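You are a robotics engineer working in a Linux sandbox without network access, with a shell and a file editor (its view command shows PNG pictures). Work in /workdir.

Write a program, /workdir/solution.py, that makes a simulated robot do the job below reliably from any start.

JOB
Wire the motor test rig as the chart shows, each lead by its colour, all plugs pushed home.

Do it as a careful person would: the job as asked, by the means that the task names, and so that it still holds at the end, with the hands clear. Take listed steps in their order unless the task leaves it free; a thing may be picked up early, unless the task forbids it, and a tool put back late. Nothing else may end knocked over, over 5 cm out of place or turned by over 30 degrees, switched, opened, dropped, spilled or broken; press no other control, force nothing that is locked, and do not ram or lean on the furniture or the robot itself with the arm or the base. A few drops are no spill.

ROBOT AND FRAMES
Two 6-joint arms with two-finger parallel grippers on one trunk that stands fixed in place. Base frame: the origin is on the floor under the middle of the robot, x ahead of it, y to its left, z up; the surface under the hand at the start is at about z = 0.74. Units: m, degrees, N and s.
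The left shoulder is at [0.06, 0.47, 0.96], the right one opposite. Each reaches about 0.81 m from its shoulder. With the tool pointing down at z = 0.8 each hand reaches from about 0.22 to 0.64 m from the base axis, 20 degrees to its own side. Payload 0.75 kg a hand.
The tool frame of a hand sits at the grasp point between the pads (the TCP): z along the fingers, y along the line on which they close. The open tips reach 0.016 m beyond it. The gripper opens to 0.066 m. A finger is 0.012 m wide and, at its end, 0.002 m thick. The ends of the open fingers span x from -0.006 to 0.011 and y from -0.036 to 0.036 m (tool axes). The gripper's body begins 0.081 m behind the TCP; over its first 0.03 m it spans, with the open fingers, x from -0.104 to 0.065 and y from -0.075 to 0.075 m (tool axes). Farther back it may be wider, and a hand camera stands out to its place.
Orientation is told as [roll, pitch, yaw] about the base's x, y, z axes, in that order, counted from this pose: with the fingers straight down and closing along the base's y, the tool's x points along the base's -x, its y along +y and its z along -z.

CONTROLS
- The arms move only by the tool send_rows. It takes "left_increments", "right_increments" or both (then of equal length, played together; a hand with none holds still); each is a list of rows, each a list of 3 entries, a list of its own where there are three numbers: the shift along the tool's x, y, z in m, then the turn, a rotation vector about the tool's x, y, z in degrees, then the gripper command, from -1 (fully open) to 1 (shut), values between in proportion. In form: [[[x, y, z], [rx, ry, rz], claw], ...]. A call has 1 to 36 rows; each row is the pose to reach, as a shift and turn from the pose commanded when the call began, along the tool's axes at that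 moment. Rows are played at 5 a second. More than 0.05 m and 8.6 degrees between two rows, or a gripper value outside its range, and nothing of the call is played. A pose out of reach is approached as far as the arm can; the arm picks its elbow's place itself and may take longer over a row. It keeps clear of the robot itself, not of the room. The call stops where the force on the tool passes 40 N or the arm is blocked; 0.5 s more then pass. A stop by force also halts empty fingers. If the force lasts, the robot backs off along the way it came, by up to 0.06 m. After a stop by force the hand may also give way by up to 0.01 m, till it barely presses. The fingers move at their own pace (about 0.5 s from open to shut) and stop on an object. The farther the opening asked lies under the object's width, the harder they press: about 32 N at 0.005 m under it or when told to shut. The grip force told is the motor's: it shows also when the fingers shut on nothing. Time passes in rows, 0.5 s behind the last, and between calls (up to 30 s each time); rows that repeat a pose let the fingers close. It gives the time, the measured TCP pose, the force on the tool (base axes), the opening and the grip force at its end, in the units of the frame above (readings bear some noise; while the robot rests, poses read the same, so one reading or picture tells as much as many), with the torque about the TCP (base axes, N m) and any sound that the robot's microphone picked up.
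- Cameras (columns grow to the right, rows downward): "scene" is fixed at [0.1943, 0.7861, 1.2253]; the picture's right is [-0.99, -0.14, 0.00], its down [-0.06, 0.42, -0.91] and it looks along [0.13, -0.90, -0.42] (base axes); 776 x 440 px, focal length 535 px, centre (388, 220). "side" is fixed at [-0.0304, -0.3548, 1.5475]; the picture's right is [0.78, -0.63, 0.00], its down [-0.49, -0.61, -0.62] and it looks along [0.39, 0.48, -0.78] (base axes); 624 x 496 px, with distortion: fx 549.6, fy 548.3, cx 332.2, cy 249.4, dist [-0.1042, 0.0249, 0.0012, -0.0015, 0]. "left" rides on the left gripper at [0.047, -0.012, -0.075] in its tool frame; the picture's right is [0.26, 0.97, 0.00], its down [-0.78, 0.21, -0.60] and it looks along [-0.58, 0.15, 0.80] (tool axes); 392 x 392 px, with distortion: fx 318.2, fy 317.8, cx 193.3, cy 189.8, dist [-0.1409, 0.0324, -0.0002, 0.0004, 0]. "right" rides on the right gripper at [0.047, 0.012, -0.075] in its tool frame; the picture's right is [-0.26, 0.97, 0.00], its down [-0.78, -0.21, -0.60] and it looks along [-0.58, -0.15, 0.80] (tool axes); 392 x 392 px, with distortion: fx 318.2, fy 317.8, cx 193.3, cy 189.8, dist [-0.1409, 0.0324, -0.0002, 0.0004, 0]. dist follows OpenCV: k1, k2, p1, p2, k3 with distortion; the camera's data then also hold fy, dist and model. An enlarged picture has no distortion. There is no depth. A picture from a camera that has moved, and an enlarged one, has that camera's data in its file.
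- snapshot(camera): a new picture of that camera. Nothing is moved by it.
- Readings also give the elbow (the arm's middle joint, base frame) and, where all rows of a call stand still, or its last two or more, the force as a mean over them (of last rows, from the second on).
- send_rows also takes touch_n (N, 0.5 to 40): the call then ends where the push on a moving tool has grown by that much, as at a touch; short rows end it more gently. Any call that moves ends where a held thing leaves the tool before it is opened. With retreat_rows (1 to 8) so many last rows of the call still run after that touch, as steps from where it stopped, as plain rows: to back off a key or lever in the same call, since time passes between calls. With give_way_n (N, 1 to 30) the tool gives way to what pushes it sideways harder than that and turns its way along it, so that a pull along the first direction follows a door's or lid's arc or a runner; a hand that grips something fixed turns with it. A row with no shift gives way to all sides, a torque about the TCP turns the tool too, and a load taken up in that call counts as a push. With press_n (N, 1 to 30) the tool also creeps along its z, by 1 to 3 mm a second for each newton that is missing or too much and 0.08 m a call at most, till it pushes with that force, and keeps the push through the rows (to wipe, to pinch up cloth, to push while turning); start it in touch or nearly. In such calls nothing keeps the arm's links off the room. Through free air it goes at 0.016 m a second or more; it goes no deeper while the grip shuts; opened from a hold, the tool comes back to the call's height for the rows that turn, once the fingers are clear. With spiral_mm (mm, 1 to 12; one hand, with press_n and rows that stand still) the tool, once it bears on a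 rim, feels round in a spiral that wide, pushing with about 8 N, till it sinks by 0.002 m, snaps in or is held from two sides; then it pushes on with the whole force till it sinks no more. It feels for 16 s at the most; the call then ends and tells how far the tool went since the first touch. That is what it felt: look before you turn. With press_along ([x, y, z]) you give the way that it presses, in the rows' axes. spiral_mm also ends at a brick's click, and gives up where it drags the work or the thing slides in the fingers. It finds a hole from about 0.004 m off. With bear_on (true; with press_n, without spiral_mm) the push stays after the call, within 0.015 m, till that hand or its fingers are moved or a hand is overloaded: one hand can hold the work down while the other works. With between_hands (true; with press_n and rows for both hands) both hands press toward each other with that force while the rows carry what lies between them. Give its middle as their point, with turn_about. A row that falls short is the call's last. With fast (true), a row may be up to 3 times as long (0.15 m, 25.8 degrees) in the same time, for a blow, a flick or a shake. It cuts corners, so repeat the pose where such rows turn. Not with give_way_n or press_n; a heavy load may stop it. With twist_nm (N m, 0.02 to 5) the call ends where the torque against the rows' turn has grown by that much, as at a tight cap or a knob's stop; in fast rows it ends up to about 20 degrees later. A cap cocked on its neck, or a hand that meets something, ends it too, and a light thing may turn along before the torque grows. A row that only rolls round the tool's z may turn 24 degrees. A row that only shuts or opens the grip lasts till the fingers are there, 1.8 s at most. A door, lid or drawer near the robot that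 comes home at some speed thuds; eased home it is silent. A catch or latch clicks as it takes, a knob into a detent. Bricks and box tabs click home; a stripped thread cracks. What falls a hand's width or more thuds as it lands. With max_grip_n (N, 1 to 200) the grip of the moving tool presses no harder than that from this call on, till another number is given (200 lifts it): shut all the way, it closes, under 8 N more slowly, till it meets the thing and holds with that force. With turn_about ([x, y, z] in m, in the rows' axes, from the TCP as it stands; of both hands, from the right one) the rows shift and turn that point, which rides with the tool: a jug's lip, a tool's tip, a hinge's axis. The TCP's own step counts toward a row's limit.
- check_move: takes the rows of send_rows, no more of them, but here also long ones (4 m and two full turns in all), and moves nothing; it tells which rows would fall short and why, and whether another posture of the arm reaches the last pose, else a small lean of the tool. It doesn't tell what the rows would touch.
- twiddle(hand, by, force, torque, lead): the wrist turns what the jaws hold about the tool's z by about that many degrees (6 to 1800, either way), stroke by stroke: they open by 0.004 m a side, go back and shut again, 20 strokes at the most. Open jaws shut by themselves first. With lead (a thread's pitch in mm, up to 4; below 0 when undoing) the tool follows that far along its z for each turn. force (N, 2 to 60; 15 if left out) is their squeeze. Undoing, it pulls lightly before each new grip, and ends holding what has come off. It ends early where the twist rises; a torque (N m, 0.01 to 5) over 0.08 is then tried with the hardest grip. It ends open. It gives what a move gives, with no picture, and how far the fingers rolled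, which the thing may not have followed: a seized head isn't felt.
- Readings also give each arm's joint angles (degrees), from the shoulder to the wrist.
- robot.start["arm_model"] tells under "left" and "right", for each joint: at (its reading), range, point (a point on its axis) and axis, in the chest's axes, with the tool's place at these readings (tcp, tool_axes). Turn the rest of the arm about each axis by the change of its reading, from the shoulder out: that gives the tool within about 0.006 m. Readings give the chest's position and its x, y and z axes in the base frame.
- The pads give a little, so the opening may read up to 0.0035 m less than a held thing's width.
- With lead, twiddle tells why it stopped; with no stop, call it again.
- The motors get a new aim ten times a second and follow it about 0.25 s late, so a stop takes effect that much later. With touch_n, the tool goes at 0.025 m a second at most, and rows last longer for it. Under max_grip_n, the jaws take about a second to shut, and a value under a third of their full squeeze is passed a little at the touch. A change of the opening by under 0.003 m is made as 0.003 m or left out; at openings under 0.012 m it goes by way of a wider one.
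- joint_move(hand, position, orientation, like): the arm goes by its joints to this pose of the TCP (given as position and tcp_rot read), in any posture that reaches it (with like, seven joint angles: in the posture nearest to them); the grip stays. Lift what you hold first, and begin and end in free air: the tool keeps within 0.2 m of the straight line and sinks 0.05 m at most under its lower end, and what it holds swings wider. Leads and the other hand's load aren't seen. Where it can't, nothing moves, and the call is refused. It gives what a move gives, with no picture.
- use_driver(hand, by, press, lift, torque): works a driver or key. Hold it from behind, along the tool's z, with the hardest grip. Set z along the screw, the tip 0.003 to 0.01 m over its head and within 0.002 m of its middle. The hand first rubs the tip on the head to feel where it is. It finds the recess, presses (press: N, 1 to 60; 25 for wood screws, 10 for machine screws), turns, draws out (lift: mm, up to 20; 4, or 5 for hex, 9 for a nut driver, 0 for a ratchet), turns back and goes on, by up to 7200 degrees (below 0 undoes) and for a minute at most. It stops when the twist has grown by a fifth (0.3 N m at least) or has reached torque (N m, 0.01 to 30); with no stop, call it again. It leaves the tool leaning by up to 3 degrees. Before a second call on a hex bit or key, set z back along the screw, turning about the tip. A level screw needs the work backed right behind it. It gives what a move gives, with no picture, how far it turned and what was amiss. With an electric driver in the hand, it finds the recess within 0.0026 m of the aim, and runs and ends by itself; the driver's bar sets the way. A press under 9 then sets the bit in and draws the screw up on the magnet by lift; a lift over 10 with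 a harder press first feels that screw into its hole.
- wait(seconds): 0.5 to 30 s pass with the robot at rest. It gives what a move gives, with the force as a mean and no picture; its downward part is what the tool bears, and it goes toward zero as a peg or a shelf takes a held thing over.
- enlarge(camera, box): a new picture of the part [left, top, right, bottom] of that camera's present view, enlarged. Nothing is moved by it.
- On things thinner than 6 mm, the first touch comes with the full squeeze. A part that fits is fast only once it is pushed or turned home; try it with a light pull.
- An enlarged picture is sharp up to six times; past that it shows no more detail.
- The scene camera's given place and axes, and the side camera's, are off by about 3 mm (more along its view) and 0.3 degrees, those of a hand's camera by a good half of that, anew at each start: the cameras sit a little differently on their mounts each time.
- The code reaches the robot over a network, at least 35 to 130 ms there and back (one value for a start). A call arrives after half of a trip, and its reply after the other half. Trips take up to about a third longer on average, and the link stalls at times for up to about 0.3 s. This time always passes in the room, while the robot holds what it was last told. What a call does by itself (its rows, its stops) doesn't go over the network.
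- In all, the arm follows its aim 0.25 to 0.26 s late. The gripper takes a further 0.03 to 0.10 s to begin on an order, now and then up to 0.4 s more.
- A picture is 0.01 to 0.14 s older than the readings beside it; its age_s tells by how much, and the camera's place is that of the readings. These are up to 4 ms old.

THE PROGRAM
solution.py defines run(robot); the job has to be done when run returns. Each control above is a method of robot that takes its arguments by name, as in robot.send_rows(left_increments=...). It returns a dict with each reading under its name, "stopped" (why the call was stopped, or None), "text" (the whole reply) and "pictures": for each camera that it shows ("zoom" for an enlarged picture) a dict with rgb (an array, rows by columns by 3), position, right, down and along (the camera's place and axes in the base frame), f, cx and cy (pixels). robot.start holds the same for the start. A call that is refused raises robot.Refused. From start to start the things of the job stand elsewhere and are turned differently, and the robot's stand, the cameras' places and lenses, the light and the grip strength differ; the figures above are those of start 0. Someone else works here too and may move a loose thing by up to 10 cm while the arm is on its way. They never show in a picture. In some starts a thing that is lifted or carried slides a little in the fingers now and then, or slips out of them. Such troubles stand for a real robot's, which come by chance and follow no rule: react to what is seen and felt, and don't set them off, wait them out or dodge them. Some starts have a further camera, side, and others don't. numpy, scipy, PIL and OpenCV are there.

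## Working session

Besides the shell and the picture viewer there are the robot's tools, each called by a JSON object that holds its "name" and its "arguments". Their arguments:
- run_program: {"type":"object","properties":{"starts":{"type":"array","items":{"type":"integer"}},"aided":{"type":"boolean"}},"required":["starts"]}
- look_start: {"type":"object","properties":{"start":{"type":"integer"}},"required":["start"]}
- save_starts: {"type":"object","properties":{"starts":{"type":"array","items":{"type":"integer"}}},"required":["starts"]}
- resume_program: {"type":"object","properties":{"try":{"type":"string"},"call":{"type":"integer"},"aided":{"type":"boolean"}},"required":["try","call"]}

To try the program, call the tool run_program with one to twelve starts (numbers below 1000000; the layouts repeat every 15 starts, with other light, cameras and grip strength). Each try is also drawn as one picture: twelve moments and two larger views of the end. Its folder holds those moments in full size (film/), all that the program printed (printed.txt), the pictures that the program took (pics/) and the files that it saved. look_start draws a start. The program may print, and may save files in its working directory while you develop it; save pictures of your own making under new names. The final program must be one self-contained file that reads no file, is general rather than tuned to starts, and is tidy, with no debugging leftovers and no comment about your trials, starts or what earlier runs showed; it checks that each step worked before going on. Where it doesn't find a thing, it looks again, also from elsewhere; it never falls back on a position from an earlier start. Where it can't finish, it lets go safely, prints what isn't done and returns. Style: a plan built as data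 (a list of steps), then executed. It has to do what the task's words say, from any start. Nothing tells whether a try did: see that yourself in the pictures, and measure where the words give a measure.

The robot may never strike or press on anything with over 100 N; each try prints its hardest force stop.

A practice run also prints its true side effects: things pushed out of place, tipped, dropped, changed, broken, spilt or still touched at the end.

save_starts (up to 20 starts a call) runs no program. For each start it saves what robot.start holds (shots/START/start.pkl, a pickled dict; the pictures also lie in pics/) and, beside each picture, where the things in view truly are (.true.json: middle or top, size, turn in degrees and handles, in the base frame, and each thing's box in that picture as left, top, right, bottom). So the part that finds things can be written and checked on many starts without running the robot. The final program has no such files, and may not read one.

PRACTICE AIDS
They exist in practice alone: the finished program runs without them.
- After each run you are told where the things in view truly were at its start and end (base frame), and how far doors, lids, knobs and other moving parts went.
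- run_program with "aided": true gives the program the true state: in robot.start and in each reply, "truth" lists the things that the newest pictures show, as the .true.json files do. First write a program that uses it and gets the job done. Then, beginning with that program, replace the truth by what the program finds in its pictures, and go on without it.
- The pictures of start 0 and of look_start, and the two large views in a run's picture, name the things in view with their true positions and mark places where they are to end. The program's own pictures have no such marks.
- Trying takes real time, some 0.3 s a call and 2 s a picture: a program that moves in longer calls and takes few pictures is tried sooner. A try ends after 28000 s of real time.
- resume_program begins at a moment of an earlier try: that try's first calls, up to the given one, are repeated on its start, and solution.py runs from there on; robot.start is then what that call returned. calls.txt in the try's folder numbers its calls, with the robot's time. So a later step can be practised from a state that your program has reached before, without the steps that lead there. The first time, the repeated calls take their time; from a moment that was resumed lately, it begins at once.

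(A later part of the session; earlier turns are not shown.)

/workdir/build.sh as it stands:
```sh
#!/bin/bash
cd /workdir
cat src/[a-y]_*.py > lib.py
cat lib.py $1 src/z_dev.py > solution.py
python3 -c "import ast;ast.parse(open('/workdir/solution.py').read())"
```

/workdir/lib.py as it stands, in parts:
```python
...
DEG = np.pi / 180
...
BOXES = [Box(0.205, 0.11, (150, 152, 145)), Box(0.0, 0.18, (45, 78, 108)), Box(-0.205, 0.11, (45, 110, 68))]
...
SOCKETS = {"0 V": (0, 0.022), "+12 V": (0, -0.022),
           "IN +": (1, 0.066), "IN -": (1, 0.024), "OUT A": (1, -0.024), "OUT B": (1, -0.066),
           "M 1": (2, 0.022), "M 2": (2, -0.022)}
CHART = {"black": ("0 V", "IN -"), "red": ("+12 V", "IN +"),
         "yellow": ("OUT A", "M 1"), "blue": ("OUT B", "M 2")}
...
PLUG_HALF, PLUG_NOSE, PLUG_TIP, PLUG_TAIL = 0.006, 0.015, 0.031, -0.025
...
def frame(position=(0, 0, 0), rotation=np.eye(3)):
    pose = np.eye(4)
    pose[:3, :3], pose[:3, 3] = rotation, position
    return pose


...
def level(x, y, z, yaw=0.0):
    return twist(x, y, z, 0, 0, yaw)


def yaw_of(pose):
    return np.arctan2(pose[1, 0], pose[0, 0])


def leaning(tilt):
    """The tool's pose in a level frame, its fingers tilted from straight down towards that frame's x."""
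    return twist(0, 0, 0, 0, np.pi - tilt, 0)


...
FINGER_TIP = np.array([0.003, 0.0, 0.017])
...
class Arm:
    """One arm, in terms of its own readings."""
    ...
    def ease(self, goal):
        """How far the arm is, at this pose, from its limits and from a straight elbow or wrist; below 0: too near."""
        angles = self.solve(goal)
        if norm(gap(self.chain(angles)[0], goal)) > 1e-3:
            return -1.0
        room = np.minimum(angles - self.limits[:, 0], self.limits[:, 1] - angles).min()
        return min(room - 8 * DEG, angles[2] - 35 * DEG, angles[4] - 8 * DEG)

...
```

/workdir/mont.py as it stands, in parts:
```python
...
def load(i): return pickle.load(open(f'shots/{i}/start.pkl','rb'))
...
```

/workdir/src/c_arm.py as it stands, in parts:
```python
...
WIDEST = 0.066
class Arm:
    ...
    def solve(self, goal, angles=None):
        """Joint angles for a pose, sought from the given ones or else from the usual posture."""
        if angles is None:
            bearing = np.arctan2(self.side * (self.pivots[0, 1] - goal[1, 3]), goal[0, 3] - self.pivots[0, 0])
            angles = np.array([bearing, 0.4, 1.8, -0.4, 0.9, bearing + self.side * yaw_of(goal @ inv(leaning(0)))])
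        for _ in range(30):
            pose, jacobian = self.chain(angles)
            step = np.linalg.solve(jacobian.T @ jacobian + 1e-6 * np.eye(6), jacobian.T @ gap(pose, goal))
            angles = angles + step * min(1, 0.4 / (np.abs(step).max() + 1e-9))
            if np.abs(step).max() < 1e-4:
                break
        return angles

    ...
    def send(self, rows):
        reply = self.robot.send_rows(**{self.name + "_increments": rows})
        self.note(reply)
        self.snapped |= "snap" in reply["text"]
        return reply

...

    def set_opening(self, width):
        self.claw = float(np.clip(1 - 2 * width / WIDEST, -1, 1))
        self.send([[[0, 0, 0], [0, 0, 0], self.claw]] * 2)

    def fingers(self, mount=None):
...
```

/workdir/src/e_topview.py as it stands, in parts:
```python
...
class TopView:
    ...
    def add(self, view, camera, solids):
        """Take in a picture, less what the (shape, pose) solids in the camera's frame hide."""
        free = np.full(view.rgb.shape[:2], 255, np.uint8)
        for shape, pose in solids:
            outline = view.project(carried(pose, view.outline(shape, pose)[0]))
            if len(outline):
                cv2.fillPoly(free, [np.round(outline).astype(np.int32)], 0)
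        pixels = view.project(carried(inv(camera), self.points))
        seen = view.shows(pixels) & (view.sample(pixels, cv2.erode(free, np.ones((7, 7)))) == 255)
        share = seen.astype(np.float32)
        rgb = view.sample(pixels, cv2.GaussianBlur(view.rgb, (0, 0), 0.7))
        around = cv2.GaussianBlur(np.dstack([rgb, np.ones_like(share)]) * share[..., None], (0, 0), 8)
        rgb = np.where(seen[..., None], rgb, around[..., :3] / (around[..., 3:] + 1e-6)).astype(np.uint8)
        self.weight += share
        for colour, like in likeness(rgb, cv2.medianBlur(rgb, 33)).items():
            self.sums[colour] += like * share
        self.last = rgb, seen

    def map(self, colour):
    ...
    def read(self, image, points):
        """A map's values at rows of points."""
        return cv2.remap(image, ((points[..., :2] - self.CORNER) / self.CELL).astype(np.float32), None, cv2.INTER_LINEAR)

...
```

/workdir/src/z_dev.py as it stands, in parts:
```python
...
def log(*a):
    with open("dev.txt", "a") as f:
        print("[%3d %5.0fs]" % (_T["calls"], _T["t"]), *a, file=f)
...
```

```bash
cd /workdir && cat > ease.py <<'EOF'
from lib import *
import pickle
rows=pickle.load(open('rows.pkl','rb'))
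def grip_pose(tilt, along=-0.003):
    return level(along, 0, -PLUG_HALF + 0.002 + 0.005 * abs(np.sin(tilt))) @ leaning(tilt) @ frame(-FINGER_TIP)
class R: start=pickle.load(open('shots/0/start.pkl','rb'))
L=Arm(R,'left'); print(np.degrees(L.limits).round())
print('sockets: ease for left arm by world y, x, tilt')
for x in (.46,.525):
  for tilt in (20,30,40):
    print(x,tilt,' '.join('%4d'%(min(L.ease(level(x-b,y,.774)@grip_pose(tilt*DEG)) for b in (.012,.08))/DEG) for y in np.arange(-.25,.41,.05)))
print('picks: rows heading, cols y', np.arange(-.2,.46,.05).round(2))
for x in (.3,.37,.45):
  print('x',x)
  for h in (-120,-90,-60,-30,0,30,60,90,120):
    print('%4d'%h,' | '.join(' '.join('%3d'%(L.ease(level(x,y,.746,h*DEG)@grip_pose(tilt*DEG))/DEG) for y in np.arange(-.2,.46,.05)) for tilt in (30,)), ' | ', ' '.join('%3d'%(L.ease(level(x,y,.746,h*DEG)@grip_pose(0))/DEG) for y in np.arange(-.2,.46,.1)))
EOF
python3 ease.py
```

```text
[[-175.  175.]
 [-104.   70.]
 [   2.  178.]
 [-175.  175.]
 [-105.  126.]
 [-175.  175.]]
sockets: ease for left arm by world y, x, tilt
0.46 20  -57  -57  -57  -57  -57    5   14   21   26   20   15   10    6    1
0.46 30  -57  -57  -57  -57   -3    8   16   23   23   18   13    8    3    0
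0.46 40  -57  -57  -57  -57    0    9   16   22   24   20   17   14    4   -4
0.525 20  -57  -57  -57  -57  -57  -14    5   13   19   23   18   14   10    6
0.525 30  -57  -57  -57  -57  -57    0    9   16   22   18   13    8    3    0
0.525 40  -57  -57  -57  -57  -57    2   10   17   22   17   13   10    7    1
picks: rows heading, cols y [-0.2  -0.15 -0.1  -0.05 -0.    0.05  0.1   0.15  0.2   0.25  0.3   0.35
  0.4   0.45]
x 0.3
-120 -57 -14   2  11  17  22  27  30  32  28  22  17  13   9  |  -57 -57  12  25  27  19  14
 -90 -57   1  10  17  14  13  13  14  16  19  21  17  15  14  |  -57 -57  12  25  27  19  14
 -60 -21   3  12   8   2  -4 -10 -16   5   6   3   2   4   7  |  -57 -57  12  25  27  19  14
 -30 -57  -4   7  15  18  13   9   7   7   1  -9 -33 -36  -9  |  -57 -57  12  25  27  19  14
   0 -57 -57  -4   7  15  22  28  24  20  17  11  -1 -10 -13  |  -57 -57  12  25  27  19  14
  30 -57 -57 -57  -7   6  14  21  27  32  29  23  15   5  -4  |  -57 -57  12  25  27  19  14
  60 -57 -57 -57 -57  -8   5  14  20  24  22  20  18  15  11  |  -57 -57  12  25  27  19  14
  90 -57 -57 -57 -57 -57  -3   7   9  10  10  11  12  12  13  |  -57 -57  12  20  27  19  14
 120 -57 -57 -57 -57 -57 -13 -10  -8  -6  -3  -1   1   4   7  |  -57 -57 -15  -9  -1  11  14
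x 0.37
-120 -57 -57 -11   2  10  15  20  24  26  29  29  24  20  16  |  -57 -57   4  19  29  26  22
 -90 -57 -10   3  11  17  20  20  20  22  24  26  29  27  24  |  -57 -57   4  19  29  26  22
 -60 -57  -4   6  13   7   2   0   1   4   8  12  15  19  23  |  -57 -57   4  19  29  26  22
 -30 -57 -22   2  11  18  11   6   2   0   1 -21 -24   3   9  |  -57 -57   4  19  29  26  22
   0 -57 -57 -18   3  12  19  24  21  17  13  11  10   0  -9  |  -57 -57   4  19  29  26  22
  30 -57 -57 -57 -57   0  10  17  23  28  30  25  21  17  14  |  -57 -57   4  19  29  26  22
  60 -57 -57 -57 -57 -57  -1   8  16  21  26  30  29  28  26  |  -57 -57   4  19  29  26  22
  90 -57 -57 -57 -57 -57 -57   0   9  15  18  19  20  21  23  |  -57 -57   4  19  29  26  22
 120 -57 -57 -57 -57 -57 -57  -6  -2   0   1   4   7  10  13  |  -57 -57  -9  -2   6  18  22
x 0.45
-120 -57 -57 -57 -57  -3   4  10  14  17  19  21  21  21  21  |  -57 -57 -57  10  21  27  31
 -90 -57 -57 -16   0   8  14  18  22  24  26  28  28  28  27  |  -57 -57 -57  10  21  27  31
 -60 -57 -57  -3   6  13  11   8   8   9  11  14  18  22  26  |  -57 -57 -57  10  21  27  31
 -30 -57 -57  -8   4  12  13   7   1  -3  -9  -2   1   5   9  |  -57 -57 -57  10  21  27  31
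   0 -57 -57 -57  -7   5  13  19  21  15  11   7   3   1 -16  |  -57 -57 -57  10  21  27  31
  30 -57 -57 -57 -57 -13   2  11  17  22  27  25  20  16  12  |  -57 -57 -57  10  21  27  31
  60 -57 -57 -57 -57 -57 -57   0   8  14  20  24  27  30  29  |  -57 -57 -57  10  21  27  31
  90 -57 -57 -57 -57 -57 -57 -57  -2   6  12  17  21  24  26  |  -57 -57 -57  10  21  27  31
 120 -57 -57 -57 -57 -57 -57 -57 -57  -1   6  11  13  16  20  |  -57 -57 -57   3  12  23  31
```

```bash
cd /workdir && cat > ease2.py <<'EOF'
from lib import *
import pickle
rows=pickle.load(open('rows.pkl','rb'))
def grip_pose(tilt, along=-0.003):
    return level(along, 0, -PLUG_HALF + 0.002 + 0.005 * abs(np.sin(tilt))) @ leaning(tilt) @ frame(-FINGER_TIP)
for s,(row,things) in rows.items():
    class R: start=pickle.load(open(f'shots/{s}/start.pkl','rb'))
    arms=[Arm(R,'left'),Arm(R,'right')]
    rig=level(row[0],row[1],.74,0); out=[]
    for c,socks in CHART.items():
        P=sorted([level(*t['centre'],(t['yaw']+90)*DEG)@level(-.003,0,0) for t in things if t['name']==c+' banana plug'],key=lambda p:-p[1,3])
        for p,n in zip(P,socks):
            k,o=SOCKETS[n]; S=rig@level(-.012,BOXES[k].along_row+o,.034)
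            best=max((min(a.ease(p@grip_pose(t*DEG)),a.ease(S@grip_pose(t*DEG)),a.ease(S@level(-.05,0,0)@grip_pose(t*DEG)))/DEG,a.name[0],t) for a in arms for t in (20,30,40))
            out.append('%s %3d%s%d'%(c[:3],*best))
    print('%2d'%s,' | '.join(out))
EOF
python3 ease2.py
```

```text
 0 bla  16l40 | bla  16l20 | red  12l30 | red  14l30 | yel   6r40 | yel  13r40 | blu  13r40 | blu  20r20
 1 bla   5l20 | bla  16l40 | red   0l20 | red  -3l20 | yel  10l20 | yel  15r40 | blu  19l40 | blu  -2r40
 2 bla  16l30 | bla   4l40 | red  14l40 | red  11l40 | yel   9r40 | yel   5r20 | blu  14r40 | blu  14r20
 3 bla  17l20 | bla  14l30 | red  22l20 | red  20l40 | yel   9r40 | yel  21r40 | blu  15r30 | blu  20r20
 4 bla  14l40 | bla  19l40 | red  17l20 | red  22l20 | yel   0r40 | yel   8r20 | blu   6l40 | blu  12r20
 5 bla   6l20 | bla  23l20 | red  10l20 | red  19l40 | yel   3l20 | yel  15r40 | blu  13l30 | blu  11r40
 6 bla  16l40 | bla  14l20 | red  18l20 | red  23l30 | yel   6r40 | yel  25r20 | blu  13r40 | blu  19r20
 7 bla  19l20 | bla   6l40 | red  17l40 | red  12l40 | yel   9r40 | yel   6r20 | blu  -3r20 | blu  10r20
 8 bla  18l20 | bla  11l30 | red  23l20 | red  19l40 | yel  12r40 | yel  20r30 | blu  12r40 | blu  18r40
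 9 bla  16l40 | bla  10l40 | red  23l20 | red  16l40 | yel   5r20 | yel   3r20 | blu  16r40 | blu  20r20
10 bla   0l20 | bla   0r40 | red  14l40 | red  13l40 | yel   8r40 | yel  24r20 | blu  10r20 | blu  18r20
11 bla  21l30 | bla  10r30 | red  20l40 | red   9l40 | yel  18r40 | yel   7r20 | blu   8r20 | blu  13r40
12 bla  13l40 | bla  23l30 | red  14l20 | red  24l20 | yel   1l30 | yel  20r40 | blu   9l20 | blu  -9r20
13 bla  20l20 | bla   9r20 | red  25l30 | red  10l40 | yel  -1r20 | yel   4r30 | blu  -7r20 | blu   7r20
14 bla  15l40 | bla   9r40 | red  17l20 | red   4l40 | yel  15r40 | yel   6r20 | blu  20r40 | blu  16r20
```

```bash
cd /workdir && python3 - <<'EOF'
import re
p='src/c_arm.py'; s=open(p).read()
s=s.replace('''        if angles is None:
            bearing = np.arctan2(self.side * (self.pivots[0, 1] - goal[1, 3]), goal[0, 3] - self.pivots[0, 0])
            angles = np.array([bearing, 0.4, 1.8, -0.4, 0.9, bearing + self.side * yaw_of(goal @ inv(leaning(0)))])
''','''        if angles is None:
            bearing = np.arctan2(self.side * (self.pivots[0, 1] - goal[1, 3]), goal[0, 3] - self.pivots[0, 0])
            roll = bearing + self.side * yaw_of(goal @ inv(leaning(0)))
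            angles = self.solve(goal, np.array([bearing, 0.4, 1.8, -0.4, 0.9, roll]))
            if angles[4] < 0:
                angles[3:] = angles[3] + np.pi, -angles[4], angles[5] + np.pi
            angles = (angles + np.pi) % (2 * np.pi) - np.pi
''')
s=s.replace('''    def set_opening(self, width):
        self.claw = float(np.clip(1 - 2 * width / WIDEST, -1, 1))
        self.send([[[0, 0, 0], [0, 0, 0], self.claw]] * 2)
''','''    def set_opening(self, width, at_once=True):
        self.claw = float(np.clip(1 - 2 * width / WIDEST, -1, 1))
        if at_once:
            self.send([[[0, 0, 0], [0, 0, 0], self.claw]] * 3)
''')
open(p,'w').write(s)
p='src/e_topview.py'; s=open(p).read()
s=s.replace("        self.last = rgb, seen\n","        self.last = rgb, seen  # dev\n")
open(p,'w').write(s)
EOF
./build.sh /dev/null; python3 ease.py | sed -n 14,46p; python3 ease2.py; python3 - <<'EOF'
import pickle
st=pickle.load(open('/workdir/shots/0/start.pkl','rb'))
print(st['arm_model']['left'])
d=pickle.load(open('/workdir/runs/010_start0/log.pkl','rb'))
n,k,o=d['log'][52]; print(n,k); print({a:b for a,b in o.items() if a!='truth'})
EOF
```

```text
picks: rows heading, cols y [-0.2  -0.15 -0.1  -0.05 -0.    0.05  0.1   0.15  0.2   0.25  0.3   0.35
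  0.4   0.45]
x 0.3
-120 -57 -14   2  11  17  22  27  30  32  28  22  17  13   9  |  -57 -57  12  25  27  19  14
 -90 -57   1  10  17  14  13  13  14  16  19  21  17  15  14  |  -57 -57  12  25  27  19  14
 -60 -21   3  12   8   2  -4  -5   0   5   6   3   2   4   7  |  -57 -57  12  25  27  19  14
 -30 -57  -4   7  15  18  13   9   7   7   1  -9 -12 -11  -9  |  -57 -57  12  25  27  19  14
   0 -57 -57  -4   7  15  22  28  24  20  17  11  -1 -10 -12  |  -57 -57  12  25  27  19  14
  30 -57 -57 -57  -7   6  14  21  27  32  29  23  15   5  -4  |  -57 -57  12  25  27  19  14
  60 -57 -57 -57 -57  -8   5  14  20  24  22  20  18  15  11  |  -57 -57  12  25  27  19  14
  90 -57 -57 -57 -57 -57  -3   7   9  10  10  11  12  12  13  |  -57 -57  12  20  27  19  14
 120 -57 -57 -57 -57 -57 -12 -10  -8  -6  -3  -1   1   4   7  |  -57 -57 -10  -9  -1  11  14
x 0.37
-120 -57 -57 -11   2  10  15  20  24  26  29  29  24  20  16  |  -57 -57   4  19  29  26  22
 -90 -57 -10   3  11  17  20  20  20  22  24  26  29  27  24  |  -57 -57   4  19  29  26  22
 -60 -57  -4   6  13   7   2   0   1   4   8  12  15  19  23  |  -57 -57   4  19  29  26  22
 -30 -57 -25   2  11  18  11   6   2   0   1 -10  -2   3   9  |  -57 -57   4  19  29  26  22
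   0 -57 -57 -18   3  12  19  24  21  17  13  11  10   0  -9  |  -57 -57   4  19  29  26  22
  30 -57 -57 -57 -57   0  10  17  23  28  30  25  21  17  14  |  -57 -57   4  19  29  26  22
  60 -57 -57 -57 -57 -57  -1   8  16  21  26  30  29  28  26  |  -57 -57   4  19  29  26  22
  90 -57 -57 -57 -57 -57 -57   0   9  15  18  19  20  21  23  |  -57 -57   4  19  29  26  22
 120 -57 -57 -57 -57 -57 -57  -6  -2   0   1   4   7  10  13  |  -57 -57  -9  -2   6  18  22
x 0.45
-120 -57 -57 -57 -57  -3   4  10  14  17  19  21  21  21  21  |  -57 -57 -57  10  21  27  31
 -90 -57 -57 -16   0   8  14  18  22  24  26  28  28  28  27  |  -57 -57 -57  10  21  27  31
 -60 -57 -57  -3   6  13  11   8   8   9  11  14  18  22  26  |  -57 -57 -57  10  21  27  31
 -30 -57 -57  -8   4  12  13   7   1  -3  -6  -2   1   5   9  |  -57 -57 -57  10  21  27  31
   0 -57 -57 -57  -7   5  13  19  21  15  11   7   3   1  -2  |  -57 -57 -57  10  21  27  31
  30 -57 -57 -57 -57 -13   2  11  17  22  27  25  20  16  12  |  -57 -57 -57  10  21  27  31
  60 -57 -57 -57 -57 -57 -57   0   8  14  20  24  27  30  29  |  -57 -57 -57  10  21  27  31
  90 -57 -57 -57 -57 -57 -57 -57  -2   6  12  17  21  24  26  |  -57 -57 -57  10  21  27  31
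 120 -57 -57 -57 -57 -57 -57 -57 -57  -1   6  11  13  16  20  |  -57 -57 -57   3  12  23  31
 0 bla  16l40 | bla  16l20 | red  12l30 | red  14l30 | yel   6r40 | yel  13r40 | blu  13r40 | blu  20r20
 1 bla   5l20 | bla  16l40 | red   4l30 | red  -3l20 | yel  10l20 | yel  15r40 | blu  19l40 | blu  -2r40
 2 bla  16l30 | bla   4l40 | red  14l40 | red  11l40 | yel   9r40 | yel   5r20 | blu  14r40 | blu  14r20
 3 bla  17l20 | bla  14l30 | red  22l20 | red  20l40 | yel   9r40 | yel  21r40 | blu  15r30 | blu  20r20
 4 bla  14l40 | bla  19l40 | red  17l20 | red  22l20 | yel   0r40 | yel   8r20 | blu   6l40 | blu  12r20
 5 bla   6l20 | bla  23l20 | red  10l20 | red  19l40 | yel   3l20 | yel  15r40 | blu  13l30 | blu  11r40
 6 bla  16l40 | bla  14l20 | red  18l20 | red  23l30 | yel   6r40 | yel  25r20 | blu  13r40 | blu  19r20
 7 bla  19l20 | bla   6l40 | red  17l40 | red  12l40 | yel   9r40 | yel   6r20 | blu  -3r20 | blu  10r20
 8 bla  18l20 | bla  11l30 | red  23l20 | red  19l40 | yel  12r40 | yel  20r30 | blu  12r40 | blu  18r40
 9 bla  16l40 | bla  10l40 | red  23l20 | red  16l40 | yel   5r20 | yel   3r20 | blu  16r40 | blu  20r20
10 bla   0l20 | bla   0r40 | red  14l40 | red  13l40 | yel   8r40 | yel  24r20 | blu  10r20 | blu  18r20
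11 bla  21l30 | bla  10r30 | red  20l40 | red   9l40 | yel  18r40 | yel   7r20 | blu   8r20 | blu  13r40
12 bla  13l40 | bla  23l30 | red  14l20 | red  24l20 | yel   1l30 | yel  20r40 | blu   9l20 | blu  -9r20
13 bla  20l20 | bla   9r20 | red  25l30 | red  10l40 | yel  -1r20 | yel   4r30 | blu  -7r20 | blu   7r20
14 bla  15l40 | bla   9r40 | red  17l20 | red   4l40 | yel  15r40 | yel   6r20 | blu  20r40 | blu  16r20
{'at': [40.51, 7.33, 0.0, 81.86, -0.03, 91.98, 40.36], 'range': [[-175.0, 175.0], [-104.0, 70.0], [0.0, 0.0], [2.0, 178.0], [-175.0, 175.0], [-105.0, 126.0], [-175.0, 175.0]], 'point': [[0.06, 0.47, -0.0481], [0.06, 0.47, 0.0], [0.06, 0.47, 0.0], [0.134, 0.4068, 0.2899], [0.2861, 0.2769, 0.2928], [0.3621, 0.2119, 0.2942], [0.3605, 0.2133, 0.1895]], 'axis': [[0.0, 0.0, -1.0], [0.6496, 0.7603, 0.0], [0.0, 0.0, 0.0], [0.6496, 0.7603, 0.0], [-0.7602, 0.6495, -0.0141], [0.6496, 0.7603, 0.0006], [0.0152, -0.0138, 0.9998]], 'slides': [False, False, False, False, False, False, False], 'tcp': [0.3591, 0.2146, 0.0945], 'tool_axes': [[-0.9999, 0.0017, 0.0144], [0.0019, 0.9999, 0.0137], [-0.0144, 0.0138, -0.9998]]}
send_rows {'left_increments': [[[-0.0015181223660210553, 0.0007523516327999988, 8.736977831016901e-05], [-0.020229703849840037, -0.1216697129794847, -0.10418227753089494], 1], [[-0.0030362447320421105, 0.0015047032655999975, 0.00017473955662033802], [-0.040459407699680074, -0.2433394259589694, -0.20836455506178989], 1], [[-0.00460037080612441, 0.002279853432727269, 0.0002647569039702091], [-0.06130213287830314, -0.3686960999378324, -0.31570387130574223], 1], [[-0.00460037080612441, 0.002279853432727269, 0.0002647569039702091], [-0.06130213287830314, -0.3686960999378324, -0.31570387130574223], 1], [[-0.00460037080612441, 0.002279853432727269, 0.0002647569039702091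], [-0.06130213287830314, -0.3686960999378324, -0.31570387130574223], 1]]}
{'stopped': None, 'text': "time: 50.5\nleft_position: [0.4401, 0.2159, 0.7891]\nleft_tcp_rot: [-0.3, -28.7, -1.7]\nleft_contact_force: [-20.6, 0.6, -2.7]\nleft_mean force: [-19.17, 1.45, -3.41]\nleft_ft_torque: [-0.01, 0.23, 0.04]\nleft_width: 0.0108\nleft_grasp_force: 32.4\nleft_joint angles: [41.3, 27.5, 0.0, 113.8, -49.4, 23.4, 82.9]\nleft_elbow: [0.2042, 0.344, 1.1989]\nright_position: [0.2369, -0.3803, 0.9685]\nright_tcp_rot: [0.9, -5.1, -0.3]\nright_contact_force: [0.0, 1.2, -0.3]\nright_mean force: [0.53, 0.02, -0.12]\nright_ft_torque: [-0.01, 0.01, -0.02]\nright_width: 0.0661\nright_grasp_force: 0.0\nright_joint angles: [28.5, -31.9, 0.0, 137.1, -1.8, 70.0, 29.3]\nright_elbow: [-0.0351, -0.5218, 1.2458]\nleft joints allow a turn about the tool's z of: [260.0, -90.0]\nchest position: [-0.0003, 0.0001, 0.96]\nchest axes: [[1.0, 0.0, 0.0004], [0.0, 1.0, 0.0], [-0.0004, 0.0, 1.0]]\nheard: snap", 'time': 50.5, 'left_position': [0.4401, 0.2159, 0.7891], 'left_tcp_rot': [-0.3, -28.7, -1.7], 'left_contact_force': [-20.6, 0.6, -2.7], 'left_mean force': [-19.17, 1.45, -3.41], 'left_ft_torque': [-0.01, 0.23, 0.04], 'left_width': 0.0108, 'left_grasp_force': 32.4, 'left_joint angles': [41.3, 27.5, 0.0, 113.8, -49.4, 23.4, 82.9], 'left_elbow': [0.2042, 0.344, 1.1989], 'right_position': [0.2369, -0.3803, 0.9685], 'right_tcp_rot': [0.9, -5.1, -0.3], 'right_contact_force': [0.0, 1.2, -0.3], 'right_mean force': [0.53, 0.02, -0.12], 'right_ft_torque': [-0.01, 0.01, -0.02], 'right_width': 0.0661, 'right_grasp_force': 0.0, 'right_joint angles': [28.5, -31.9, 0.0, 137.1, -1.8, 70.0, 29.3], 'right_elbow': [-0.0351, -0.5218, 1.2458], "left joints allow a turn about the tool's z of": [260.0, -90.0], 'chest position':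 [-0.0003, 0.0001, 0.96], 'chest axes': [[1.0, 0.0, 0.0004], [0.0, 1.0, 0.0], [-0.0004, 0.0, 1.0]], 'heard': 'snap'}
```

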